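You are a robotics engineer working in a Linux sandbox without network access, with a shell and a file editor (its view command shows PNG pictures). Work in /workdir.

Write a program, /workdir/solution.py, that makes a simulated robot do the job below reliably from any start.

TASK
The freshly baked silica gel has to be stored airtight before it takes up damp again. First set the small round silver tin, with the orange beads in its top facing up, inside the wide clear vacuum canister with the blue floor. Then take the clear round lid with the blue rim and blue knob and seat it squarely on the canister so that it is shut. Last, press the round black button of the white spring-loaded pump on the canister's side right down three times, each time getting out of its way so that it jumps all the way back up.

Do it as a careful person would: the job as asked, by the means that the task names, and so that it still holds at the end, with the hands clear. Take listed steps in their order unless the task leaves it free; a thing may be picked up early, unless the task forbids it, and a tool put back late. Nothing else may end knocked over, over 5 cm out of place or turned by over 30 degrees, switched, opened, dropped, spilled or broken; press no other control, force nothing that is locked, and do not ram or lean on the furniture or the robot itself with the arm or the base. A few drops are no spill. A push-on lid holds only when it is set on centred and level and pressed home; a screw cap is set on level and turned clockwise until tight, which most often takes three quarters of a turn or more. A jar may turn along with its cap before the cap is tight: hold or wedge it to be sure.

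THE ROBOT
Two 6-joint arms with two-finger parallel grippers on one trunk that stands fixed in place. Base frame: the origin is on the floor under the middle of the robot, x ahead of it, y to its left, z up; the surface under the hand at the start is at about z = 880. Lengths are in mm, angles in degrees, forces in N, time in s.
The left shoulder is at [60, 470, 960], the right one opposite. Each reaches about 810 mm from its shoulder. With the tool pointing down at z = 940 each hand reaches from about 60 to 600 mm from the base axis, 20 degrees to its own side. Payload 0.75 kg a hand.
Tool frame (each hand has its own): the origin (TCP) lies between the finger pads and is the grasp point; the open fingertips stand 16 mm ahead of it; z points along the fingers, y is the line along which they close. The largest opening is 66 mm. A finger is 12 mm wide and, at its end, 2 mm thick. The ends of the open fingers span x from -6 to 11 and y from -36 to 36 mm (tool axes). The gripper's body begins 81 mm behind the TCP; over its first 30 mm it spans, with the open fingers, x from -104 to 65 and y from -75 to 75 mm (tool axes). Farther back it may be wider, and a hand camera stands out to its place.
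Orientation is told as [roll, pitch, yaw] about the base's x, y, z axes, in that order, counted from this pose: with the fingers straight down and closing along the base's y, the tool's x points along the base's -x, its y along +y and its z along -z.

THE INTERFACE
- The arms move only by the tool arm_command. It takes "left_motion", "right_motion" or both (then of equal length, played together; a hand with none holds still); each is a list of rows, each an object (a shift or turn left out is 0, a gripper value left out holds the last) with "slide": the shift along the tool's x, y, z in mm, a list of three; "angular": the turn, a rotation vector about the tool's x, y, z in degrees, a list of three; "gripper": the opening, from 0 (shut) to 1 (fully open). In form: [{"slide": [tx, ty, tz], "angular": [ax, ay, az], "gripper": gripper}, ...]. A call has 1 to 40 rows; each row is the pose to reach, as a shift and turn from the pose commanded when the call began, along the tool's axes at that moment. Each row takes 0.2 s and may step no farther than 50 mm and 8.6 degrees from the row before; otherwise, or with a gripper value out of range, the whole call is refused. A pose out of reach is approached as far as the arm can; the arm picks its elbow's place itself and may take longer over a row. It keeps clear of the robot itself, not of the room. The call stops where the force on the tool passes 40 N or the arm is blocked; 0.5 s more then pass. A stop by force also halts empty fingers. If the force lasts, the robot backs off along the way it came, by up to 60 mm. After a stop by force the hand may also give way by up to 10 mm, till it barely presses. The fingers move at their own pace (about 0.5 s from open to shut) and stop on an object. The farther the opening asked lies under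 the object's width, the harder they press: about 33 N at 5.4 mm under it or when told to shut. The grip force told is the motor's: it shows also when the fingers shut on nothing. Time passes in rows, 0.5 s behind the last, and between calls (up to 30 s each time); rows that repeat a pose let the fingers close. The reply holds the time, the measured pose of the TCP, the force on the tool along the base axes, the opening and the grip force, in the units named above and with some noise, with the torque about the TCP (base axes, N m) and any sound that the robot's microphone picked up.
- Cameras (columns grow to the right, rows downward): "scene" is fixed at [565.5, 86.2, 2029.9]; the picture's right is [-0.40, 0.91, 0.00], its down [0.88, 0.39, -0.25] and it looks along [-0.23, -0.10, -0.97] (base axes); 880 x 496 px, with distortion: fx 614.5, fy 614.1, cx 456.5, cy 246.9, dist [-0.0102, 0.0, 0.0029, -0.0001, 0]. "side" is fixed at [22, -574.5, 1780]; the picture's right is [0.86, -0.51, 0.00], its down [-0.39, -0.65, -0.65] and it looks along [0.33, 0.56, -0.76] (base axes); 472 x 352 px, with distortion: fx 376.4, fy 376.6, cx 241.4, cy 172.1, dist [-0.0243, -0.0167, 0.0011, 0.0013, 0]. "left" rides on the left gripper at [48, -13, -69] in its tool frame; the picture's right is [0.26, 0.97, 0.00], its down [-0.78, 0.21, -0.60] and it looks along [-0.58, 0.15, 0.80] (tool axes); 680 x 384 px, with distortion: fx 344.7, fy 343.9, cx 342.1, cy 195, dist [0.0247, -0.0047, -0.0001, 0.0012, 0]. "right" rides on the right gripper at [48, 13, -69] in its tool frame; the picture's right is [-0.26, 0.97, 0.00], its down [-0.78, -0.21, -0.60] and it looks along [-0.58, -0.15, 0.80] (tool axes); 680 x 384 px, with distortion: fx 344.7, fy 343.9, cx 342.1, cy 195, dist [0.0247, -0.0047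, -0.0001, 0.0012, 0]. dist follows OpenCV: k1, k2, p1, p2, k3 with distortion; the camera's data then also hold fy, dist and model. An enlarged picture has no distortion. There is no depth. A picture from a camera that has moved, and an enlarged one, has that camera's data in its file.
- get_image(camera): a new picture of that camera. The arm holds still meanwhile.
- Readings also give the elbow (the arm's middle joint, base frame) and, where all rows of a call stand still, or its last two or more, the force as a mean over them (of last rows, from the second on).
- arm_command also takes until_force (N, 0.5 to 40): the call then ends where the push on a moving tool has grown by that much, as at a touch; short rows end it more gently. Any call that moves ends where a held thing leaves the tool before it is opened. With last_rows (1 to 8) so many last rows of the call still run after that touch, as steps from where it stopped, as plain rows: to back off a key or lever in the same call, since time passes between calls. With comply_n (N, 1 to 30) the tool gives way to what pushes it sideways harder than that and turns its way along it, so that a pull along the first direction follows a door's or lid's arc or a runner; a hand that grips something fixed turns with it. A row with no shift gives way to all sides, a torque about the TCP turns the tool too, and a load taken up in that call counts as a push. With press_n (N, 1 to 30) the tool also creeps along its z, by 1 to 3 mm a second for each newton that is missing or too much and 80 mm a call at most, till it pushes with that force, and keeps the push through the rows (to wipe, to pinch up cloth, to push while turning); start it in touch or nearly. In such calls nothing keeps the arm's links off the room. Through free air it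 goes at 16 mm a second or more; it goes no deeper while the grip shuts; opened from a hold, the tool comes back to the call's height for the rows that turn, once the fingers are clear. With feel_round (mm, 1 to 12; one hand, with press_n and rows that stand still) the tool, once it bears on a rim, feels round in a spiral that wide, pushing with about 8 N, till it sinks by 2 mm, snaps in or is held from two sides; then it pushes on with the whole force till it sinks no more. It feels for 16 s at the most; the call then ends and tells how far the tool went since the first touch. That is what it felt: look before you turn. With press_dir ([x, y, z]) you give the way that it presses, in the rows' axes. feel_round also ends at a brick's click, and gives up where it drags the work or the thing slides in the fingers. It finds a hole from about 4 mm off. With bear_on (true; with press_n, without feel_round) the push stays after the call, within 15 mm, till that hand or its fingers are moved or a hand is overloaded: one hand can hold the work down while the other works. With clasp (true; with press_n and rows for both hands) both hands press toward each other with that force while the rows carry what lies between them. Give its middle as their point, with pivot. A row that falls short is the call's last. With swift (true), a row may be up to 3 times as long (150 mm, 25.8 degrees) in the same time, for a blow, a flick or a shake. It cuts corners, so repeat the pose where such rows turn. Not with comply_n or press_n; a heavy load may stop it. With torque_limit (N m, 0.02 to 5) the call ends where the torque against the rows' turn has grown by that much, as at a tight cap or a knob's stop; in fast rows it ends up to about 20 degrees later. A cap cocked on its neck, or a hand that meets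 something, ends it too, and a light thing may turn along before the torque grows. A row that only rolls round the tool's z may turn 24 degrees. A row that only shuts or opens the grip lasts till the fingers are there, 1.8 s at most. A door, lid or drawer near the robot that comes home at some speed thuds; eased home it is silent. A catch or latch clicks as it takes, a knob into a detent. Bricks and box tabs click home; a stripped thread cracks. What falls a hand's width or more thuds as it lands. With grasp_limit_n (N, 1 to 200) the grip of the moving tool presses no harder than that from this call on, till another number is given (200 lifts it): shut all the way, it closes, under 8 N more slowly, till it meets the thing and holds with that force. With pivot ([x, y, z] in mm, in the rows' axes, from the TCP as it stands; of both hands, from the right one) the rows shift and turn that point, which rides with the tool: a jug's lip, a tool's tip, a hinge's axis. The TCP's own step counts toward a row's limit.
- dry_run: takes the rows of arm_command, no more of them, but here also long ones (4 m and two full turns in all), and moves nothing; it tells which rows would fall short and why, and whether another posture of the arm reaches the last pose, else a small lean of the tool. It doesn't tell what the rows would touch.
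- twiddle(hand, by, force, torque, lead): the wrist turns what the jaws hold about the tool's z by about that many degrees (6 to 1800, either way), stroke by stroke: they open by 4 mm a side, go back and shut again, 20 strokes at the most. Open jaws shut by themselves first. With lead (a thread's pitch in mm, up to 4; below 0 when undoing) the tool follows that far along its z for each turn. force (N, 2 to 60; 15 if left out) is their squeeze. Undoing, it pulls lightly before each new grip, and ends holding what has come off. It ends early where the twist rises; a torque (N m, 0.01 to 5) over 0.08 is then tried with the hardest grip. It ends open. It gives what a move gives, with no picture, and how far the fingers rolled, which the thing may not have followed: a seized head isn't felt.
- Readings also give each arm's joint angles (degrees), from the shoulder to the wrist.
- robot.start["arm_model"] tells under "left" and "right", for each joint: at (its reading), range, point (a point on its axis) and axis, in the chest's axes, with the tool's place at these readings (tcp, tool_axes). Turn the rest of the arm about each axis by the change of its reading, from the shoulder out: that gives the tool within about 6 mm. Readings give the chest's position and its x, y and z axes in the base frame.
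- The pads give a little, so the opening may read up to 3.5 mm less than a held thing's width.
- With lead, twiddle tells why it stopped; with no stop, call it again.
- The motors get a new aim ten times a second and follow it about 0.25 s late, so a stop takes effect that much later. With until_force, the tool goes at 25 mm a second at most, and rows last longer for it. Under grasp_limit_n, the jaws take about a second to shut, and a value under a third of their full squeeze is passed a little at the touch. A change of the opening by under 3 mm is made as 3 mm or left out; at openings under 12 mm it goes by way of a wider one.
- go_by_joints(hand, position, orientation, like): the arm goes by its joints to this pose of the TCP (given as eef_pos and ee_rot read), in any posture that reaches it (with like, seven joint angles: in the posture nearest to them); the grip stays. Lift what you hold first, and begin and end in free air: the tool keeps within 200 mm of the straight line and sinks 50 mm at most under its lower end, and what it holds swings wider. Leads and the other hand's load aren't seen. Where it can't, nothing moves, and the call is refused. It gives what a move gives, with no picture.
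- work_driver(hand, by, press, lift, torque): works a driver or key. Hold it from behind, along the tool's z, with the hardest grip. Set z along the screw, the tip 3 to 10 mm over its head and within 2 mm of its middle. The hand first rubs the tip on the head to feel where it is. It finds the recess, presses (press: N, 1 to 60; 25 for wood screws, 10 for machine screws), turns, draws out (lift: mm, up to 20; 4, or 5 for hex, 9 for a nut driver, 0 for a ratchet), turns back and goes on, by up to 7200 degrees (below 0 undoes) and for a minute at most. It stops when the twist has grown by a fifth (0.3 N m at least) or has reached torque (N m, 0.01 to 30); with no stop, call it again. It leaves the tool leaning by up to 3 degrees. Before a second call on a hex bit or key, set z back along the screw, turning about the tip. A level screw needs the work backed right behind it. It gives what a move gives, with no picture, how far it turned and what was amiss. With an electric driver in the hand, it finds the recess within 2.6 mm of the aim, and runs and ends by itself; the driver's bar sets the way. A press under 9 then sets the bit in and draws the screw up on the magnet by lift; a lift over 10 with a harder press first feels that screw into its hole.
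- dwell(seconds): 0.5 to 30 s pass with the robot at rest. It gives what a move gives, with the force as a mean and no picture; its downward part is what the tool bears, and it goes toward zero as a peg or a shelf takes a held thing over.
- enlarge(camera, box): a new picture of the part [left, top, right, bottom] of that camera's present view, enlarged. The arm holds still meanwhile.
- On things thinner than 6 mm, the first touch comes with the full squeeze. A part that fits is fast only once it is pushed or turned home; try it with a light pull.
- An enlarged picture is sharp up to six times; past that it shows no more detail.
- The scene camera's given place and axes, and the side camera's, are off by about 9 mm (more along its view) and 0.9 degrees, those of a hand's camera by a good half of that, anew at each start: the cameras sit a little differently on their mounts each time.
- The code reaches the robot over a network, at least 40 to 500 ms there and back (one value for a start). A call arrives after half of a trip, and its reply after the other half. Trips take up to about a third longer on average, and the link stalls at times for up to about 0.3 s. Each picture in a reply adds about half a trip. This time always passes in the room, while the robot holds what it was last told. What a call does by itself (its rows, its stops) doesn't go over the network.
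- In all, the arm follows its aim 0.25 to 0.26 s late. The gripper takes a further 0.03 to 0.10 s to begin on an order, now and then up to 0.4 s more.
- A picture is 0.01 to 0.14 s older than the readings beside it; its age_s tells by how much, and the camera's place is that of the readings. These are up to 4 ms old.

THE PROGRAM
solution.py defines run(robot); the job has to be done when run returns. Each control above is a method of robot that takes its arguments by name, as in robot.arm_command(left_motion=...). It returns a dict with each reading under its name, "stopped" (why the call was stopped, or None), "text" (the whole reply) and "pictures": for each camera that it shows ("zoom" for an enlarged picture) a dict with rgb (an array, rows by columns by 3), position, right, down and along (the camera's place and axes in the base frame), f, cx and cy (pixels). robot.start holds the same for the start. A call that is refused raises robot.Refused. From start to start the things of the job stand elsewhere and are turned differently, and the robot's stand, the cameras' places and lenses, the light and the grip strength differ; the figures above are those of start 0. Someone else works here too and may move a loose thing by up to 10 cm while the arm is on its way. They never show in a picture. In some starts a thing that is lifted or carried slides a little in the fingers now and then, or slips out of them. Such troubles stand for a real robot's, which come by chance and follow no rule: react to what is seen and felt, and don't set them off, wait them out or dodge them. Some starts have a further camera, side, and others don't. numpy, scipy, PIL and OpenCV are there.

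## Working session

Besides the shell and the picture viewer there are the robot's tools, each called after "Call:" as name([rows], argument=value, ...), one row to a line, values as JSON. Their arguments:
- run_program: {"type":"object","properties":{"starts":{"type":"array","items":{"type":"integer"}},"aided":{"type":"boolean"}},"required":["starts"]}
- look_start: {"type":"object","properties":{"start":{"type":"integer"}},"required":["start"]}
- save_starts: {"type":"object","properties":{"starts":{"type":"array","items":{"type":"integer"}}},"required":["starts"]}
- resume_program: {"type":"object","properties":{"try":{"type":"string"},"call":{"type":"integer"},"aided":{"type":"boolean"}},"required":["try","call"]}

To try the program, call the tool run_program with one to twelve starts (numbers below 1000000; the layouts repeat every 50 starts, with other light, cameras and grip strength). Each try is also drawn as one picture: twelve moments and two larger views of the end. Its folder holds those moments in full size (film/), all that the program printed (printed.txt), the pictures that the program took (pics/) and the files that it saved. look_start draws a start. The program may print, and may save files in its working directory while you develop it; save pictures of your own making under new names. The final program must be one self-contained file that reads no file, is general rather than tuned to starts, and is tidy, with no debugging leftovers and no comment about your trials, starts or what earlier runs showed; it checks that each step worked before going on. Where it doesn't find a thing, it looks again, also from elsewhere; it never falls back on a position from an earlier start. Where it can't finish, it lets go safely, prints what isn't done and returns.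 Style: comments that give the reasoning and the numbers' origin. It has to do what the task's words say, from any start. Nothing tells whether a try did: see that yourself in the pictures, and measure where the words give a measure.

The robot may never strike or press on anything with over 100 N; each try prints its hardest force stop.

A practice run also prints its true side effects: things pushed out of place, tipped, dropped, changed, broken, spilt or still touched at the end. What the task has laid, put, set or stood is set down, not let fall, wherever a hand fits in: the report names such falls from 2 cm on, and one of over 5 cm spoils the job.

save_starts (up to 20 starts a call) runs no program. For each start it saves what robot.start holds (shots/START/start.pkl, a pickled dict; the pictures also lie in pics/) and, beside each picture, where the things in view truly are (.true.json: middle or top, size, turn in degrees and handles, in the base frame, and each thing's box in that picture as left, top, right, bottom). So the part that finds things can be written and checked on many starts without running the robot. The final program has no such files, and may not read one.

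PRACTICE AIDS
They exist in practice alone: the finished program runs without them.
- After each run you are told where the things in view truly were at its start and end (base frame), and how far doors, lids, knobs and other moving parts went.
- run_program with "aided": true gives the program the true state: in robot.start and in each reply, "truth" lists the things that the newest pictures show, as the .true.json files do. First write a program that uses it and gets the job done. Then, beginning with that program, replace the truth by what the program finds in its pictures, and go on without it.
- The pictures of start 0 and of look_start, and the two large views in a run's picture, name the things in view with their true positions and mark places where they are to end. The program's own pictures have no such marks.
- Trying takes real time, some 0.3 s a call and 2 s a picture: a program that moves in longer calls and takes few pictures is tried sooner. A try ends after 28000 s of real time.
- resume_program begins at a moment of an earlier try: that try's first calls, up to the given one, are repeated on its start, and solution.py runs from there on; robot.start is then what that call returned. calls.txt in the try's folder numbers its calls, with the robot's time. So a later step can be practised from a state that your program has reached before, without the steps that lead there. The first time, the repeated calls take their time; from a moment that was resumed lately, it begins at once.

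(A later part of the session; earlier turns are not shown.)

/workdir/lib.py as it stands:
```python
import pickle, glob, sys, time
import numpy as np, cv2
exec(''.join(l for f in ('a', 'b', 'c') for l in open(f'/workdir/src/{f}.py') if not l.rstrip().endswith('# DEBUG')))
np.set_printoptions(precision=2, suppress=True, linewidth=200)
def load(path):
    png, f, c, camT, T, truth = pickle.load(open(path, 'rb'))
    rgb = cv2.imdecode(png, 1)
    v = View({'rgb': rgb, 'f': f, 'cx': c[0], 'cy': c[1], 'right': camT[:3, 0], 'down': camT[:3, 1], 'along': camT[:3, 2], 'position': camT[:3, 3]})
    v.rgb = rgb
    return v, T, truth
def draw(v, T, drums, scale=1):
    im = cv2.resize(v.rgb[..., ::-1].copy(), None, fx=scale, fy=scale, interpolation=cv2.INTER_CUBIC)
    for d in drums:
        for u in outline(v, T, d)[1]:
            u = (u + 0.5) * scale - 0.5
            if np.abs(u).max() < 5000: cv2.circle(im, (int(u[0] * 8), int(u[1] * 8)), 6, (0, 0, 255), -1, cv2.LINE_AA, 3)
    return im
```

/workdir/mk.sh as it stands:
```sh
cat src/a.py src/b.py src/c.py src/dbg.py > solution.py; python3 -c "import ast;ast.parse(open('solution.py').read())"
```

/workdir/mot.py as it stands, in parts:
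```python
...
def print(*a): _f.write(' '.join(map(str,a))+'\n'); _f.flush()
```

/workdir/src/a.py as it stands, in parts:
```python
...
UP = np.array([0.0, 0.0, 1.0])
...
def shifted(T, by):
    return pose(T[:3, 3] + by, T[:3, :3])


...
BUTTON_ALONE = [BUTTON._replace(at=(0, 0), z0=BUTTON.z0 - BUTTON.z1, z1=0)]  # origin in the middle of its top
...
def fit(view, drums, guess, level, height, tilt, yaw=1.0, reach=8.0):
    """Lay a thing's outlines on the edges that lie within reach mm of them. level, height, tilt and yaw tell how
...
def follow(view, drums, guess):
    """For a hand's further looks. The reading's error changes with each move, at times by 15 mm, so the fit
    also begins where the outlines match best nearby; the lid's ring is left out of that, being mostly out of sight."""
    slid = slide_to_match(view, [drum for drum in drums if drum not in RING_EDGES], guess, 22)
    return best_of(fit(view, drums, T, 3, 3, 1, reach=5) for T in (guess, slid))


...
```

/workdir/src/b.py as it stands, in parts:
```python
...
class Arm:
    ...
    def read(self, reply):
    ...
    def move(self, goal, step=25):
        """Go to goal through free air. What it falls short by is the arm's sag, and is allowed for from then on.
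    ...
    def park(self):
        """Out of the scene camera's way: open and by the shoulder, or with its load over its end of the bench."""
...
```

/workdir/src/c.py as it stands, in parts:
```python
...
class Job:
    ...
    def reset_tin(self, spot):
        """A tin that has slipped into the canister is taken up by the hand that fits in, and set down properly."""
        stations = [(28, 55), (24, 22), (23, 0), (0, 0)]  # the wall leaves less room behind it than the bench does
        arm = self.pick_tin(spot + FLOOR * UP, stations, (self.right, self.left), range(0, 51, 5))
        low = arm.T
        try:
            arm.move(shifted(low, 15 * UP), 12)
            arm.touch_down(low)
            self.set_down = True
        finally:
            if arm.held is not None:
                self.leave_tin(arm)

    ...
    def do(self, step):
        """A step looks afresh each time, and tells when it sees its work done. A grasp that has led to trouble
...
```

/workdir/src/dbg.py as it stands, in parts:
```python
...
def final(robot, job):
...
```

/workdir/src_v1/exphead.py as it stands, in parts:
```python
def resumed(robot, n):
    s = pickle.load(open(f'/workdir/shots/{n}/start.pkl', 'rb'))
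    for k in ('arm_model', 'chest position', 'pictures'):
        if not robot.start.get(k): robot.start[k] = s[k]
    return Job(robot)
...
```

```bash
cd /workdir && sed -n '/way in/,/seat_lid/p' runs/039_start78/log.txt | cut -c1-170
```

```text
way in 53 -10 [40 24  0] 14.84 roll 1.59
  r [ 500 -323 1085] err [  0.2   1.1 -81.8] [ 0.2  0.3 -0.2] sag [1 1 5] F [-2  1 -1] w 0.0 stopped in row 5 (right hand): the held thing left the tool; the comma 
TROUBLE what the right hand held has slipped out
  r [ 500 -322 1003] err [ 0.2 -0.6 -0.1] [-0.3 -0.2  0.2] sag [1 1 5] F [4 0 3] w 65.7  
  r [ 500 -322 1085] err [0.9 1.3 2.1] [ 0.3 -0.4 -0.2] sag [1 1 5] F [ 1 -1 -8] w 65.7  
  r [ 290 -475 1160] err [-1.   0.1  3.8] [ 0.5 -1.   0.1] sag [0 0 3] F [ 2  1 -7] w 65.7  
sighting [595. -87. 880.] 0.9737212
  fit11 can S [538.2  61.2 880.1] [-0.37  0.87  0.28] [0.78 0.6  1.   1.  ] true [540.0, 60.0, 886.0]
sighting [ 511. -332.  880.] 1.0
right swing 0.0 tilt 35 merit 20.0
  r [ 422 -359 1085] err [ 0.2  0.1 -2.3] [-0.3  0.9 -0.1] sag [ 1  0 -1] F [ 1 -2  7] w 65.7  
  r [ 422 -359 1010] err [-0.1  0.4  0.8] [-0.3  0.3  0.6] sag [1 0 2] F [0 1 7] w 65.7  
  fit12 tin H [ 513.3 -326.8  882.5] [ 1.5 -1.   0.1] [1. 0.] true [512.0, -328.0, 891.0] 0
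  fit13 tin H [ 513.3 -326.8  882.5] [ 1.7 -1.   0.1] [1. 0.] true [512.0, -328.0, 891.0] 0
  r [ 452 -348  961] err [ 1.  -1.8 -1.2] [ 0.3 -0.1 -0.5] sag [ 1 -1  1] F [1 2 6] w 65.7  
  fit14 tin H [ 514.3 -330.2  883.1] [ 1.5 -0.8  0.1] [0.92 0.  ] true [512.0, -328.0, 891.0] 0
  r [ 458 -349  934] err [-0.5  0.2  0.1] [0.  0.1 0.2] sag [0 1 2] F [1 2 7] w 65.7  
  fit15 tin H [ 514.2 -331.3  883.4] [ 1.5 -0.7  0.1] [0.99 0.  ] true [512.0, -328.0, 891.0] 0
  r [ 460 -348  908] err [-0.  -1.6 -0.2] [-0.3 -0.2 -0.5] sag [0 1 2] F [2 0 7] w 65.7  
  fit16 tin H [ 514.5 -332.7  883.7] [ 1.6 -1.   0.1] [0.75 0.  ] true [512.0, -328.0, 891.0] 0
  r [ 484 -343  909] err [0.6 1.3 0.1] [-0.1  0.1  0.1] sag [0 3 2] F [-12  -3  -1] w 65.7  
  fit17 tin H [ 514.1 -332.   883.7] [ 1.5 -0.9  0.1] [0.92 0.  ] true [512.0, -328.0, 891.0] 0
  r [ 509 -334  909] err [ 0.2  0.4 -0.2] [-0.1 -0.1  0.1] sag [0 1 2] F [-13  -4   1] w 65.7  
  fit18 tin H [ 513.3 -331.6  883.6] [ 1.8 -0.5  0.1] [0.57 0.  ] true [512.0, -328.0, 891.0] 0
  r [ 509 -334  909] err [1.  1.2 0.2] [ 0.2 -0.2  0.2] sag [0 1 2] F [-5  0  3] w 63.7  
way in 56 -10 [40 32  0] 17.62 roll 1.56
  r [ 510 -333 1085] err [-0.4  0.1 -2.3] [0.4 0.1 0.4] sag [0 1 2] F [ 1  1 -9] w 63.7  
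  r [ 542   54 1085] err [ 0.3  3.3 -9.8] [-1.4  0.2 -0.6] sag [0 1 5] F [-19 -25  -9] w 63.4  
bare 0 86
  r [ 555   70 1029] err [ 0.9 -2.1 -4.1] [-0.4 -0.1  0. ] sag [ 0 -3 14] F [-4 -6 -3] w 0.0 stopped in row 6 (right hand): the held thing left the tool; the comma HEARD 
TROUBLE what the right hand held has slipped out
  r [ 556   68 1025] err [-0.8 -0.2 -0.6] [-0.2  0.2 -0.1] sag [ 0 -3 14] F [ -8 -11  -5] w 66.0  
  r [ 542   52 1085] err [-1.2 -1.1 11. ] [ 1.3 -0.1  0.1] sag [ 0 -3 14] F [ 0  1 -8] w 66.0  
  r [ 290 -475 1160] err [-2.9 -6.5  2.5] [ 1.9 -0.8 -0.1] sag [ 1 -1  3] F [ 2  3 -9] w 66.0  
sighting [595. -87. 880.] 0.97737825
  fit19 can S [538.2  61.2 880.2] [-0.38  0.87  0.29] [0.77 0.6  1.   1.  ] true [540.0, 60.0, 886.0]
sighting [560.  60. 880.] 1.0
left swing 15.0 tilt 20 merit 20.0
  l [ 500  102 1085] err [ 2.8 -1.4 -8.8] [ 1.6  0.8 -0.1] sag [ 1 -3  2] F [-14  14  -7] w 66.0  
  l [534  72 968] err [-1.8  1.1 -3.1] [0.  0.3 0.1] sag [-2 -2 11] F [ 4 -4  6] w 66.0  
left mount [ 2.4  2.1  1.7 -0.2 -0.1 -0.3] 0.98
  fit20 tin H [562.7  66.8 887.1] [-0.56  0.33 -0.01] [0.   0.99] true [564.0, 64.0, 897.0] 0
  fit21 tin H [562.7  66.8 887.1] [-0.47  0.34 -0.01] [0.   0.99] true [564.0, 64.0, 897.0] 0
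  l [540  77 936] err [-0.1  0.3  0.4] [-0.  -0.1  0.2] sag [ 0 -3 14] F [ 3 -3  6] w 66.0  
  fit22 tin H [564.1  66.9 886.9] [-0.7   0.27 -0.01] [0. 1.] true [564.0, 64.0, 897.0] 0
  l [543  77 914] err [-1.7  0.1  0.4] [-0.  -0.3 -0.3] sag [ 0 -3 14] F [ 3 -3  6] w 66.0  
  fit23 tin H [564.7  67.3 887.2] [-0.56  0.21 -0.01] [0.   0.96] true [564.0, 64.0, 897.0] 0
  l [564  68 914] err [ 1.7 -1.3 -0.2] [-0.2  0.1  0.2] sag [ 2 -3 13] F [-24  20  -4] w 66.0  
  fit24 tin H [564.7  66.7 887.3] [-0.52  0.36 -0.01] [0.   0.83] true [564.0, 64.0, 897.0] 0
  l [564  68 914] err [ 1.8 -1.3 -0.1] [-0.3  0.2  0.1] sag [ 0 -2 14] F [-18  16   1] w 64.5  
  l [566  67 929] err [ 0.4  0.2 -1.1] [0.2 0.  0.1] sag [ 0 -2 14] F [-24  18  -6] w 64.5  
  l [566  67 900] err [ 0.2  0.5 14.1] [-0.5 -0.5 -0.2] sag [ 0 -2 15] F [ 23 -19   8] w 64.5  
  l [566  67 914] err [-0.3  0.2  0.2] [-0.2  0.1 -0.1] sag [ 0 -2 15] F [ 24 -21   0] w 64.5  
  l [566  67 914] err [-0.3  0.7  0.6] [-0.2  0.1 -0.1] sag [ 0 -2 15] F [ 6 -5 -4] w 66.0  
  l [558  71 904] err [-1.1  0.1 -0.2] [ 0.2  0.2 -0.1] sag [ 0 -2 15] F [ 25 -20   1] w 66.0  
  l [558  71 938] err [-0.7 -0.5  0.2] [-0.1  0.  -0.2] sag [ 0 -2 15] F [-23  20  -5] w 66.0  
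  l [558  71 938] err [-0.6 -0.5  2. ] [-0.1  0.  -0.2] sag [ 0 -2 14] F [-17  14  -4] w 0.0  
  l [558  71 938] err [-0.5 -0.2  0.1] [ 0.   0.  -0.3] sag [ 0 -2 14] F [ 13 -11   4] w 66.0  
  l [ 512  109 1085] err [ 2.6 -0.4  9.8] [-0.6 -0.6  0.2] sag [ 0 -2 14] F [-4  4 -8] w 66.0  
  l [ 290  475 1160] err [-1.7  3.3  1.4] [-0.8 -0.2 -0.3] sag [-2 -1  5] F [11 -1  7] w 66.0  
sighting [595. -87. 880.] 0.97509956
  fit25 can S [538.2  61.2 880.2] [-0.36  0.86  0.28] [0.78 0.57 1.   1.  ] true [540.0, 60.0, 886.0]
sighting [560.  60. 880.] 1.0
===== seat_lid
```

```bash
cd /workdir && sed -n '/= pump/,$p' runs/039_start37/log.txt | cut -c1-170 | head -24; grep -B12 -A2 "isn't where" runs/039_start88/log.txt | cut -c1-150; grep -B3 "isn't where" runs/039_start3/log.txt runs/039_start36/log.txt | cut -c1-190
```

```text
===== pump
  fit23 pump S [491.8  60.1 879.9] [ 0.77 -0.28 -0.87] [1. 1.] true [493.0, 58.0, 886.0]
  r [ 375 -155 1115] err [ 2.9  1.4 -1.4] [-1.3  0.8 -0.2] sag [2 1 3] F [-13 -14 -10] w 66.0  
  fit24 button H [ 439.1  -84.1 1032.3] [2.3 0.6 0. ] [1.] true [442.0, -91.0, 1014.0] -0.0
  r [ 419 -104 1089] err [-0.9  0.2 -0.8] [-0.1  0.   0. ] sag [-1  0  5] F [4 2 9] w 66.0  
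  fit25 button H [ 438.2  -85.8 1031.6] [2.8 0.8 0. ] [0.69] true [442.0, -91.0, 1014.0] -0.0
  r [ 436  -88 1068] err [-0.5 -0.7 -1.3] [-0.3  0.2  0. ] sag [ 0 -1  6] F [-15 -13  -7] w 66.0  
  fit26 button H [ 439.2  -86.9 1030.3] [3.2 1.1 0. ] [0.53] true [442.0, -91.0, 1014.0] -0.0
  r [ 436  -88 1068] err [1.6 1.1 0.1] [ 0.4 -0.4 -0. ] sag [0 0 7] F [-1 -1  4] w 0.0  
  r [ 437  -89 1059] err [ 0.2 -0.3  1.1] [ 0.5 -0.2 -0. ] sag [0 0 7] F [16 16  8] w 0.0  
  fit27 button H [ 439.   -88.  1031.2] [3.5 1.3 0. ] [0.47] true [442.0, -91.0, 1014.0] -0.0
  r [ 437  -90 1027] err [ 1.  -0.1  8.2] [ 0.5 -0.6  0. ] sag [0 0 6] F [ 3  4 18] w 0.0  
  r [ 436  -90 1007] err [ 2.1 -0.  17. ] [ 1.2 -1.6  0. ] sag [0 0 6] F [ 1  0 21] w 0.0  
  r [435 -90 987] err [ 3.5  0.1 26.3] [ 1.8 -2.6  0. ] sag [0 0 6] F [ 0 -2 24] w 0.0  
  r [434 -90 974] err [ 5.2  0.3 30.3] [ 2.1 -3.2 -0. ] sag [0 0 6] F [ 3 -2 26] w 0.0  
  r [432 -90 967] err [ 7.1  0.7 36.8] [ 2.6 -3.9  0. ] sag [0 0 6] F [ 4  2 33] w 0.0  
  r [ 437  -90 1070] err [-0.8 -0.7  7.8] [ 0.7 -0.7  0.1] sag [0 0 6] F [-10 -10 -11] w 0.0  
stroke 44.45
  fit28 button H [ 438.8  -86.2 1030.9] [3.8 1.4 0. ] [0.58] true [442.0, -91.0, 1014.0] -0.0
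  r [ 437  -88 1060] err [ 2.   1.3 -8.1] [-0.9  0.5  0. ] sag [ 1  1 -2] F [4 4 8] w 0.0  
  fit29 button H [ 439.6  -88.  1030.5] [4.  1.6 0. ] [0.47] true [442.0, -91.0, 1014.0] -0.0
  r [ 438  -90 1035] err [0.5 2.1 2.8] [ 0.6 -0.4 -0.1] sag [-1  0  6] F [10 12 16] w 0.0  
  r [ 437  -92 1015] err [ 0.8  3.7 11. ] [ 1.5 -1.2 -0. ] sag [-1  0  6] F [ 8 11 15] w 0.0  
  r [437 -94 995] err [ 1.6  5.3 23.3] [ 2.6 -2.2  0.3] sag [-1  0  6] F [ 8 13 22] w 0.0  
  fit2 can H [471.9 -76.1 868.8] [-2.   1.5 -8. ] [0.47 0.67 0.94 0.79] true [472.0, -61.0, 886.0]
  fit3 can H [471.9 -76.1 868.8] [-2.   1.5 -8. ] [0.47 0.67 0.94 0.79] true [472.0, -61.0, 886.0]
bare 0 67
shift [ 8.6 -0.   1.7] level [477.7 -66.1 876.1]
sighting [ 441. -353.  880.] 1.0
right swing 0.0 tilt 35 merit 20.0
  r [ 352 -380 1085] err [-0.4 -2.2  1.3] [ 0.8 -0.3  0.2] sag [ 0 -1  4] F [11  4  8] w 65.9  
  r [ 352 -380 1010] err [-0.7  2.3  0.5] [-0.2  0.1  0.1] sag [0 2 2] F [0 0 9] w 65.9  
  fit4 tin H [ 437.6 -348.1  871.6] [-0.97  0.69 -0.05] [1. 0.] true [438.0, -344.0, 891.0] 0
  fit5 tin H [ 437.7 -348.1  871.6] [-0.87  0.71 -0.05] [1. 0.] true [438.0, -344.0, 891.0] 0
  r [ 379 -365  952] err [-1.1 -0.2  0.2] [ 0.1  0.  -0.1] sag [ 1 -1  2] F [ 1 -1  8] w 65.9  
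  fit6 tin H [ 452.  -370.1  872.3] [-0.83  0.65 -0.05] [0.06 0.04] true [462.0, -418.0, 891.0] 0
TROUBLE the tin isn't where it was
  r [ 378 -366 1085] err [ 0.3 -0.2 -1.4] [-0.2  0.1 -0. ] sag [2 0 2] F [  1   2 -10] w 65.9  
  r [ 290 -475 1160] err [ 1.8 -2.8  0.6] [ 0.4 -0.3  0. ] sag [1 0 3] F [-10   2 -13] w 65.9  
runs/039_start3/log.txt-  fit5 tin H [ 348.9 -219.   885.8] [ 3.1  0.2 -0.1] [1. 0.] true [352.0, -226.0, 891.0] 0
runs/039_start3/log.txt-  r [ 301 -263  963] err [ 1.4 -0.6  0. ] [-0.3 -0.  -0.2] sag [2 1 0] F [-1  0  8] w 66.0  
runs/039_start3/log.txt-  fit6 tin H [ 359.5 -239.1  886.8] [ 3.1  0.2 -0.1] [0.04 0.04] true [381.0, -283.0, 891.0] 0
runs/039_start3/log.txt:TROUBLE the tin isn't where it was
--
runs/039_start36/log.txt-  fit6 tin H [ 479.5 -361.9  890.9] [-1.9 -4.4  0.1] [0.94 0.  ] true [476.0, -370.0, 891.0] 0
runs/039_start36/log.txt-  r [ 419 -374  940] err [-0.6  1.7  0.5] [0.1 0.  0.3] sag [1 0 4] F [0 1 7] w 66.1  
runs/039_start36/log.txt-  fit7 tin H [ 501.4 -385.5  891.7] [-1.9 -4.4  0.1] [0.03 0.  ] true [415.0, -302.0, 891.0] 0
runs/039_start36/log.txt:TROUBLE the tin isn't where it was
```

```bash
cd /workdir && cut -c1-150 runs/027_start3/log.txt | tail -24; grep -n "left\|arm_command" runs/039_start78/calls.txt | head -0; awk 'NR>=44 && NR<=70' runs/039_start78/calls.txt | tr '\n' ';'
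```

```text
  fit14 tin H [495.7  48.  891.9] [-4.8 -1.4 -0.1] [0.   0.53] true [496.0, 55.0, 897.0] 0
  l [480  67 937] err [-0.6  0.4  1. ] [-0.1  0.  -0.2] sag [0 0 3] F [ 1 -1  6] w 66.0  
  fit15 tin H [496.4  50.5 891.3] [-4.9 -1.1 -0.1] [0.   0.51] true [496.0, 55.0, 897.0] 0
  l [482  67 915] err [-0.9 -0.5 -0.1] [ 0.1 -0.1 -0.2] sag [ 1 -1  2] F [ 2 -3  5] w 66.0  
  fit16 tin H [496.9  52.2 891. ] [-4.7 -1.  -0.1] [0.   0.56] true [496.0, 55.0, 897.0] 0
  l [499  52 916] err [ 1.2 -0.9  0.2] [-0.2 -0.1  0. ] sag [2 0 2] F [-21  18  -4] w 66.0  
  fit17 tin H [501.2  48.3 890.7] [-4.5 -0.8 -0.1] [0.  0.5] true [501.0, 52.0, 897.0] 0
  l [499  52 916] err [ 1.5 -0.5  0.3] [-0.   0.1  0.1] sag [0 1 2] F [-4  4  2] w 64.8  
bare 0 82
  l [500  52 932] err [0.5 0.7 5.4] [-0.1 -0.1  0.3] sag [0 1 2] F [ 12 -13   1] w 64.8  
  l [500  52 903] err [ 2.1 -1.1 12.9] [-1.  -1.1 -0. ] sag [ 0  0 -3] F [12 -9 21] w 64.8  
  l [502  51 916] err [-0.2  0.   0.2] [ 0.   0.  -0.1] sag [ 0  0 -3] F [ 2 -1 12] w 64.8  
  l [502  51 916] err [-0.7  0.4 -6.5] [ 0.4  0.4 -0.2] sag [ 0  0 -3] F [ 2 -1  5] w 66.0  
  l [494  58 899] err [ 1.5 -1.8  6.9] [-0.8 -0.8  0.3] sag [ 0  0 -3] F [ 19 -19   6] w 66.0  
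  l [494  58 931] err [-0.4  0.5 -2. ] [ 0.2  0.1 -0.2] sag [ 0  0 -3] F [-4  4 -8] w 66.0  
  fit18 tin H [500.2  49.2 880.3] [3.6 7.6 0. ] [0.1  0.35] true [502.0, 52.0, 897.0] 0
  l [ 462   87 1085] err [-0.1  0.1 -1.6] [0.1 0.1 0.1] sag [ 0  0 -1] F [-22  19 -13] w 66.0  
  l [ 290  475 1160] err [-3.5  3.  -0.3] [-1.3 -0.4 -0.2] sag [0 0 0] F [10 -1  6] w 66.0  
sighting [546.  -90.5 880. ] 0.94607705
  fit19 pump S [489.   58.9 878.8] [ 0.  -0.  -0.3] [1. 1.] true [490.0, 60.0, 886.0]
  fit20 plate S [489.   59.1 881. ] [-0.3   0.18 -0.17] [0.5 1.  1. ] true [490.0, 60.0, 886.0]
  fit21 can S [488.8  58.8 880.1] [-0.27  0.32 -0.28] [0.81 0.5  1.   1.  ] true [490.0, 60.0, 886.0]
sighting [497.   42.5 880. ] 1.0
END [502.0, 52.0, 897.0] 0 [490.0, 60.0, 886.0] [450.0, 350.0, 898.0] 0
44 68.5 s enlarge;45 71.1 s arm_command;46 73.3 s arm_command;47 75.1 s arm_command;48 79.6 s arm_command;49 80.0 s get_image;50 80.8 s enlarge;51 85.6 s arm_command;52 87.9 s arm_command;53 88.3 s get_image;54 88.8 s get_image;55 90.9 s arm_command;56 91.2 s get_image;57 92.9 s arm_command;58 93.3 s get_image;59 95.2 s arm_command;60 95.6 s get_image;61 97.7 s arm_command;62 99.2 s arm_command;63 101.3 s arm_command;64 102.6 s arm_command;65 104.3 s arm_command;66 106.4 s arm_command;67 108.1 s arm_command;68 110.1 s arm_command;69 112.8 s arm_command;70 115.4 s arm_command;
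```

```bash
cd /workdir && python3 - <<'E'
c=open('src/c.py').read()
a="            arm.move(shifted(low, 15 * UP), 12)\n"
assert c.count(a)==1
c=c.replace(a,"            arm.move(shifted(low, 35 * UP), 12)  # well clear of the floor, yet harmless should it slip again\n")
open('src/c.py','w').write(c)
E
cat > e1.py <<'E'
def run(robot):
    job = resumed(robot, 28)
    job.do(job.store_tin)
    job.right.park()
    job.left.park()
    final(robot, job)
E
cat src/a.py src/b.py src/c.py src/dbg.py src/exphead.py e1.py > solution.py
```

```text
(no output)
```

Call:
resume_program(try="runs/039_start78", call=48, aided=true)

```text
start 78: the program ran to its end; ended at 179 s after 56 calls; force stops 0; side effects: fresh gel was dropped, not set down; silica gel tin was let fall 8 cm into its place; picture: runs/040_start78/film.png
truly, at the start (base frame, mm): silica gel tin middle [502.0, -318.0, 891.0], turned -105.0 degrees; vacuum canister inside top [540.0, 60.0, 886.0], turned 0.0 degrees; canister lid middle [500.0, 350.0, 898.0], turned 90.0 degrees; vacuum canister middle [540.0, 37.0, 922.0], turned 0.0 degrees; vacuum pump middle [490.0, -90.0, 1014.0], slid to -0.0 (shut 0.0, open 45.0); glue dauber middle [660.0, -480.0, 928.0], turned -90.0 degrees
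truly, at the end (base frame, mm): silica gel tin middle [564.0, 64.0, 897.0], turned -73.0 degrees; vacuum canister inside top [540.0, 60.0, 886.0], turned 0.0 degrees; canister lid middle [500.0, 350.0, 898.0], turned 90.0 degrees; vacuum canister middle [540.0, 37.0, 922.0], turned 0.0 degrees; vacuum pump middle [490.0, -90.0, 1014.0], slid to -0.0 (shut 0.0, open 45.0); glue dauber middle [660.0, -480.0, 928.0], turned -90.0 degrees
truly, parts that move: vacuum pump slides from 0 (shut) to 45 (open) mm: -0 at the start, -0 to -0 on the way, -0 at the end; air valve slides from 0 (shut) to 2 (open) mm: -0 at the start, -0 to -0 on the way, -0 at the end; assembly bench drawer three slides from 0 (shut) to 380 (open) mm: 0 at the start, 0 to 0 on the way, 0 at the end; assembly bench drawer two slides from 0 (shut) to 380 (open) mm: 0 at the start, 0 to 0 on the way, 0 at the end
the tin isn't where it was; looking again
the left hand can't reach [565.  67. 948.]; looking again
the left hand can't reach [564.  66. 951.]; looking again
The tin lies in the canister as it fell; it couldn't be set down anew.
```

```bash
cd /workdir && cut -c1-150 runs/040_start78/log.txt | tail -26; sed -n '/= pump/,$p' runs/039_start37/log.txt | cut -c1-170 | sed -n 25,50p
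```

```text
sighting [560.  60. 880.] 1.0
left swing 15.0 tilt 20 merit 20.0
  l [ 500  102 1085] err [  1.9  -2.4 -11.2] [ 1.   0.9 -0.1] sag [0 0 0] F [-20  18 -12] w 66.0  
  l [534  72 968] err [-1.8  3.8 -5.2] [0.6 0.3 0.1] sag [-2  2 12] F [ 4 -4  6] w 66.0  
  fit13 tin H [563.2  66.3 886.7] [-0.35  0.07 -0.  ] [0. 1.] true [563.0, 64.0, 897.0] 0
  fit14 tin H [563.2  66.3 886.8] [-0.45  0.17 -0.  ] [0.   0.99] true [563.0, 64.0, 897.0] 0
  l [541  77 936] err [-0.6 -0.   1.9] [0.  0.  0.2] sag [ 0 -2 17] F [ 3 -3  5] w 66.0  
  fit15 tin H [563.8  66.5 887. ] [-0.55  0.25 -0.  ] [0. 1.] true [563.0, 64.0, 897.0] 0
  l [542  77 914] err [ 0.1  0.7 -1.1] [ 0.  -0.2 -0.3] sag [ 1 -2 15] F [ 3 -4  6] w 66.0  
  fit16 tin H [564.8  66.2 888.3] [-0.54  0.08 -0.  ] [0.   0.94] true [563.0, 64.0, 897.0] 0
  l [564  67 915] err [ 0.2 -1.   0.7] [-0.4 -0.   0. ] sag [ 0 -3 16] F [-25  19  -4] w 66.0  
  fit17 tin H [564.4  65.4 887.4] [-0.54  0.36 -0.  ] [0.   0.85] true [564.0, 63.0, 897.0] 0
  l [564  67 915] err [ 0.4 -0.9  0.7] [-0.4 -0.1  0. ] sag [ 0 -2 15] F [-19  15   0] w 64.5  
  l [564  66 916] err [0.1 0.1 0. ] [-0.  -0.  -0.1] sag [ 0 -2 15] F [-17  13   0] w 64.5  
  l [564  66 916] err [-0.4  0.8 -5.5] [ 0.3  0.2 -0.1] sag [ 0 -2 15] F [ 18 -14   3] w 66.0  
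  l [556  70 906] err [-0.3  0.8 -2.1] [ 0.2  0.1 -0.1] sag [ 0 -2 15] F [ 28 -22   1] w 66.0  
  l [556  70 940] err [ 0.2 -1.1  0.6] [ 0.1 -0.  -0.2] sag [ 0 -2 15] F [-24  21  -6] w 66.0  
  l [556  70 940] err [-0.2 -2.1  0.8] [ 0.1  0.1 -0.2] sag [ 0  0 15] F [-22  20  -6] w 0.0  
TROUBLE the left hand can't reach [564.  66. 951.]
  l [556  70 940] err [-0.4 -2.  -2.5] [ 0.2  0.  -0.2] sag [ 0  0 15] F [ 5 -4  1] w 66.0  
  l [ 508  108 1085] err [ 1.4 -3.8  4.5] [-0.2 -0.2  0.1] sag [ 0  0 15] F [ 0  2 -7] w 66.0  
  l [ 290  475 1160] err [-1.6  2.5  9.3] [-1.2 -0.5  0.1] sag [-1  3 10] F [10  0  8] w 66.0  
sighting [595. -87. 880.] 0.9782549
  fit18 can S [538.3  61.4 880.2] [-0.35  0.86  0.28] [0.78 0.57 1.   1.  ] true [540.0, 60.0, 886.0]
sighting [560.  60. 880.] 1.0
END [564.0, 64.0, 897.0] 0 [540.0, 60.0, 886.0] [500.0, 350.0, 898.0] 0
  r [436 -95 976] err [ 2.3  6.7 33. ] [ 3.7 -3.2  0.3] sag [-1  0  6] F [ 8  9 24] w 0.0  
  r [435 -97 966] err [ 2.8  8.  37.4] [ 4.1 -4.   0.2] sag [-1  0  6] F [-3  0 20] w 0.0  
  r [435 -98 959] err [ 3.4  9.2 44.3] [ 4.6 -4.6  0.3] sag [-1  0  6] F [ 4  9 31] w 0.0  
  r [ 438  -90 1069] err [-2.1 -2.6 10.6] [ 1.  -0.8 -0.2] sag [-1  0  6] F [-13 -14 -10] w 0.0  
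stroke 43.64
  fit30 button H [ 437.9  -87.2 1031.1] [4.1 1.7 0. ] [0.53] true [442.0, -92.0, 1014.0] -0.0
  r [ 436  -89 1060] err [ 1.9  2.9 -9.7] [-0.9  1.1 -0. ] sag [ 1  2 -4] F [4 2 9] w 0.0  
  fit31 button H [ 438.7  -89.  1030.4] [3.9 1.7 0. ] [0.44] true [442.0, -92.0, 1014.0] -0.0
TROUBLE the pump's button isn't where it was
  r [ 436  -89 1060] err [  3.    2.5 -11.7] [-1.2  0.9  0.2] sag [-1 -1  5] F [-3 -4  0] w 66.0  
  r [ 439  -87 1085] err [-0.5 -0.5 -1.8] [-0.2 -0.1  0.1] sag [-1 -1  5] F [-15 -16 -11] w 66.0  
  r [ 290 -475 1160] err [-1.6 -2.   3.9] [ 1.4 -0.9  0. ] sag [0 0 7] F [  0   1 -10] w 66.0  
  fit32 pump S [489.3  62.3 879.9] [ 0.8 -0.3 -2.7] [1. 1.] true [490.0, 61.0, 886.0]
  r [ 369 -152 1115] err [ 0.9  2.1 -2.4] [-1.3  0.6  0. ] sag [1 2 3] F [-12 -13 -10] w 66.0  
  fit33 button H [ 431.4  -80.2 1032.5] [2.3 0.7 0. ] [1.] true [435.0, -87.0, 1014.0] -0.0
  r [ 412 -100 1089] err [-0.1  0.2  1.3] [0.1 0.3 0.1] sag [0 0 6] F [2 3 8] w 66.0  
  fit34 button H [ 430.9  -81.8 1031.8] [2.8 1.  0. ] [0.64] true [435.0, -87.0, 1014.0] -0.0
  r [ 429  -84 1069] err [-0.3  0.4 -2.4] [-0.1  0.1  0. ] sag [0 0 4] F [-13 -14  -7] w 66.0  
  fit35 button H [ 431.1  -83.2 1030.6] [3.4 1.1 0. ] [0.58] true [435.0, -87.0, 1014.0] -0.0
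  r [ 429  -84 1069] err [ 0.8  1.3 -1.4] [ 0.1 -0.1  0. ] sag [ 1 -1  7] F [-6 -6 -2] w 0.0  
  r [ 429  -85 1059] err [1.1 0.4 0.3] [-0.1 -0.1  0. ] sag [ 1 -1  7] F [15 17  8] w 0.0  
  fit36 button H [ 431.8  -83.8 1030.9] [3.6 1.3 0. ] [0.47] true [435.0, -87.0, 1014.0] -0.0
  r [ 430  -86 1028] err [-0.2  0.5  5.2] [ 0.6 -0.3  0.1] sag [ 0 -1  6] F [ 6  8 18] w 0.0  
  r [ 430  -86 1008] err [-0.1  0.7 12.7] [ 1.4 -1.3  0. ] sag [ 0 -1  6] F [ 5  6 20] w 0.0  
  r [430 -87 988] err [ 0.4  0.8 26.5] [ 2.5 -2.2 -0. ] sag [ 0 -1  6] F [-2  1 24] w 0.0  
  r [430 -87 973] err [ 1.1  1.5 31.3] [ 2.7 -2.8  0. ] sag [ 0 -1  6] F [-1 -1 26] w 0.0  
```

```bash
cd /workdir && cut -c1-150 runs/040_start78/log.txt | head -14; cat > t26.py <<'E'
from lib import *
import random
random.seed(1)
fs=sorted(glob.glob('runs/039*/fit_*_button.pkl'))
true=[];false=[];false2=[]
for f in fs:
    v,T,_=load(f)
    true.append(fit(v,BUTTON_ALONE,T,3,3,1,reach=5)[1][0])
    if random.random()<0.5:
        a=random.random()*6.28
        G=shifted(T,[65*np.cos(a),65*np.sin(a),0])
        false.append(follow(v,BUTTON_ALONE,G)[1][0])
        false2.append(fit(v,BUTTON_ALONE,shifted(T,30*UP),3,3,1,reach=6)[1][0])
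for x in (true,false,false2): print(np.percentile(x,[0,5,25,50,75,95,100]))
E
python3 t26.py
```

```text
sighting [581.  -90.5 880. ] 0.9772528
  fit1 can S [528.5  54.1 857.9] [-0.37  0.85  0.29] [0.75 0.57 1.   1.  ] true [540.0, 60.0, 886.0]
  r [ 394  -96 1125] err [-0.7  2.6 -4.6] [-1.6 -0.7  0.2] sag [0 0 0] F [-16 -20 -16] w 66.0  
right mount [ 1.7 -1.5  0.5  0.2  0.2  0.1] 0.9
  fit2 can H [534.6  64.3 878.5] [ 1.1  1.3 -0.4] [0.7  0.6  0.83 0.12] true [540.0, 60.0, 886.0]
  fit3 can H [534.6  64.3 878.5] [ 1.1  1.3 -0.4] [0.69 0.6  0.83 0.12] true [540.0, 60.0, 886.0]
bare 0 86
shift [ 9.8  7.3 22.1] level [538.3  61.4 878.8]
sighting [560.  60. 880.] 1.0
left swing 5.0 tilt 20 merit 18.29
  l [ 505  103 1085] err [  0.9  -1.4 -11.4] [1.1 0.7 0.2] sag [0 0 0] F [-21  18 -12] w 66.0  
  l [536  76 968] err [-0.9  3.1 -4.3] [ 0.3  0.6 -0.2] sag [-1  1 11] F [ 0 -1  5] w 66.0  
left mount [ 2.4  1.9  1.7 -0.3 -0.1 -0.4] 0.99
  fit4 tin H [565.   68.  873.9] [6.7 8.9 0.1] [0.07 0.42] true [564.0, 64.0, 897.0] 0
[0.44 0.53 0.63 0.78 0.97 1.   1.  ]
[0.   0.   0.09 0.17 0.22 0.35 0.42]
[0.   0.01 0.06 0.12 0.17 0.19 0.22]
```

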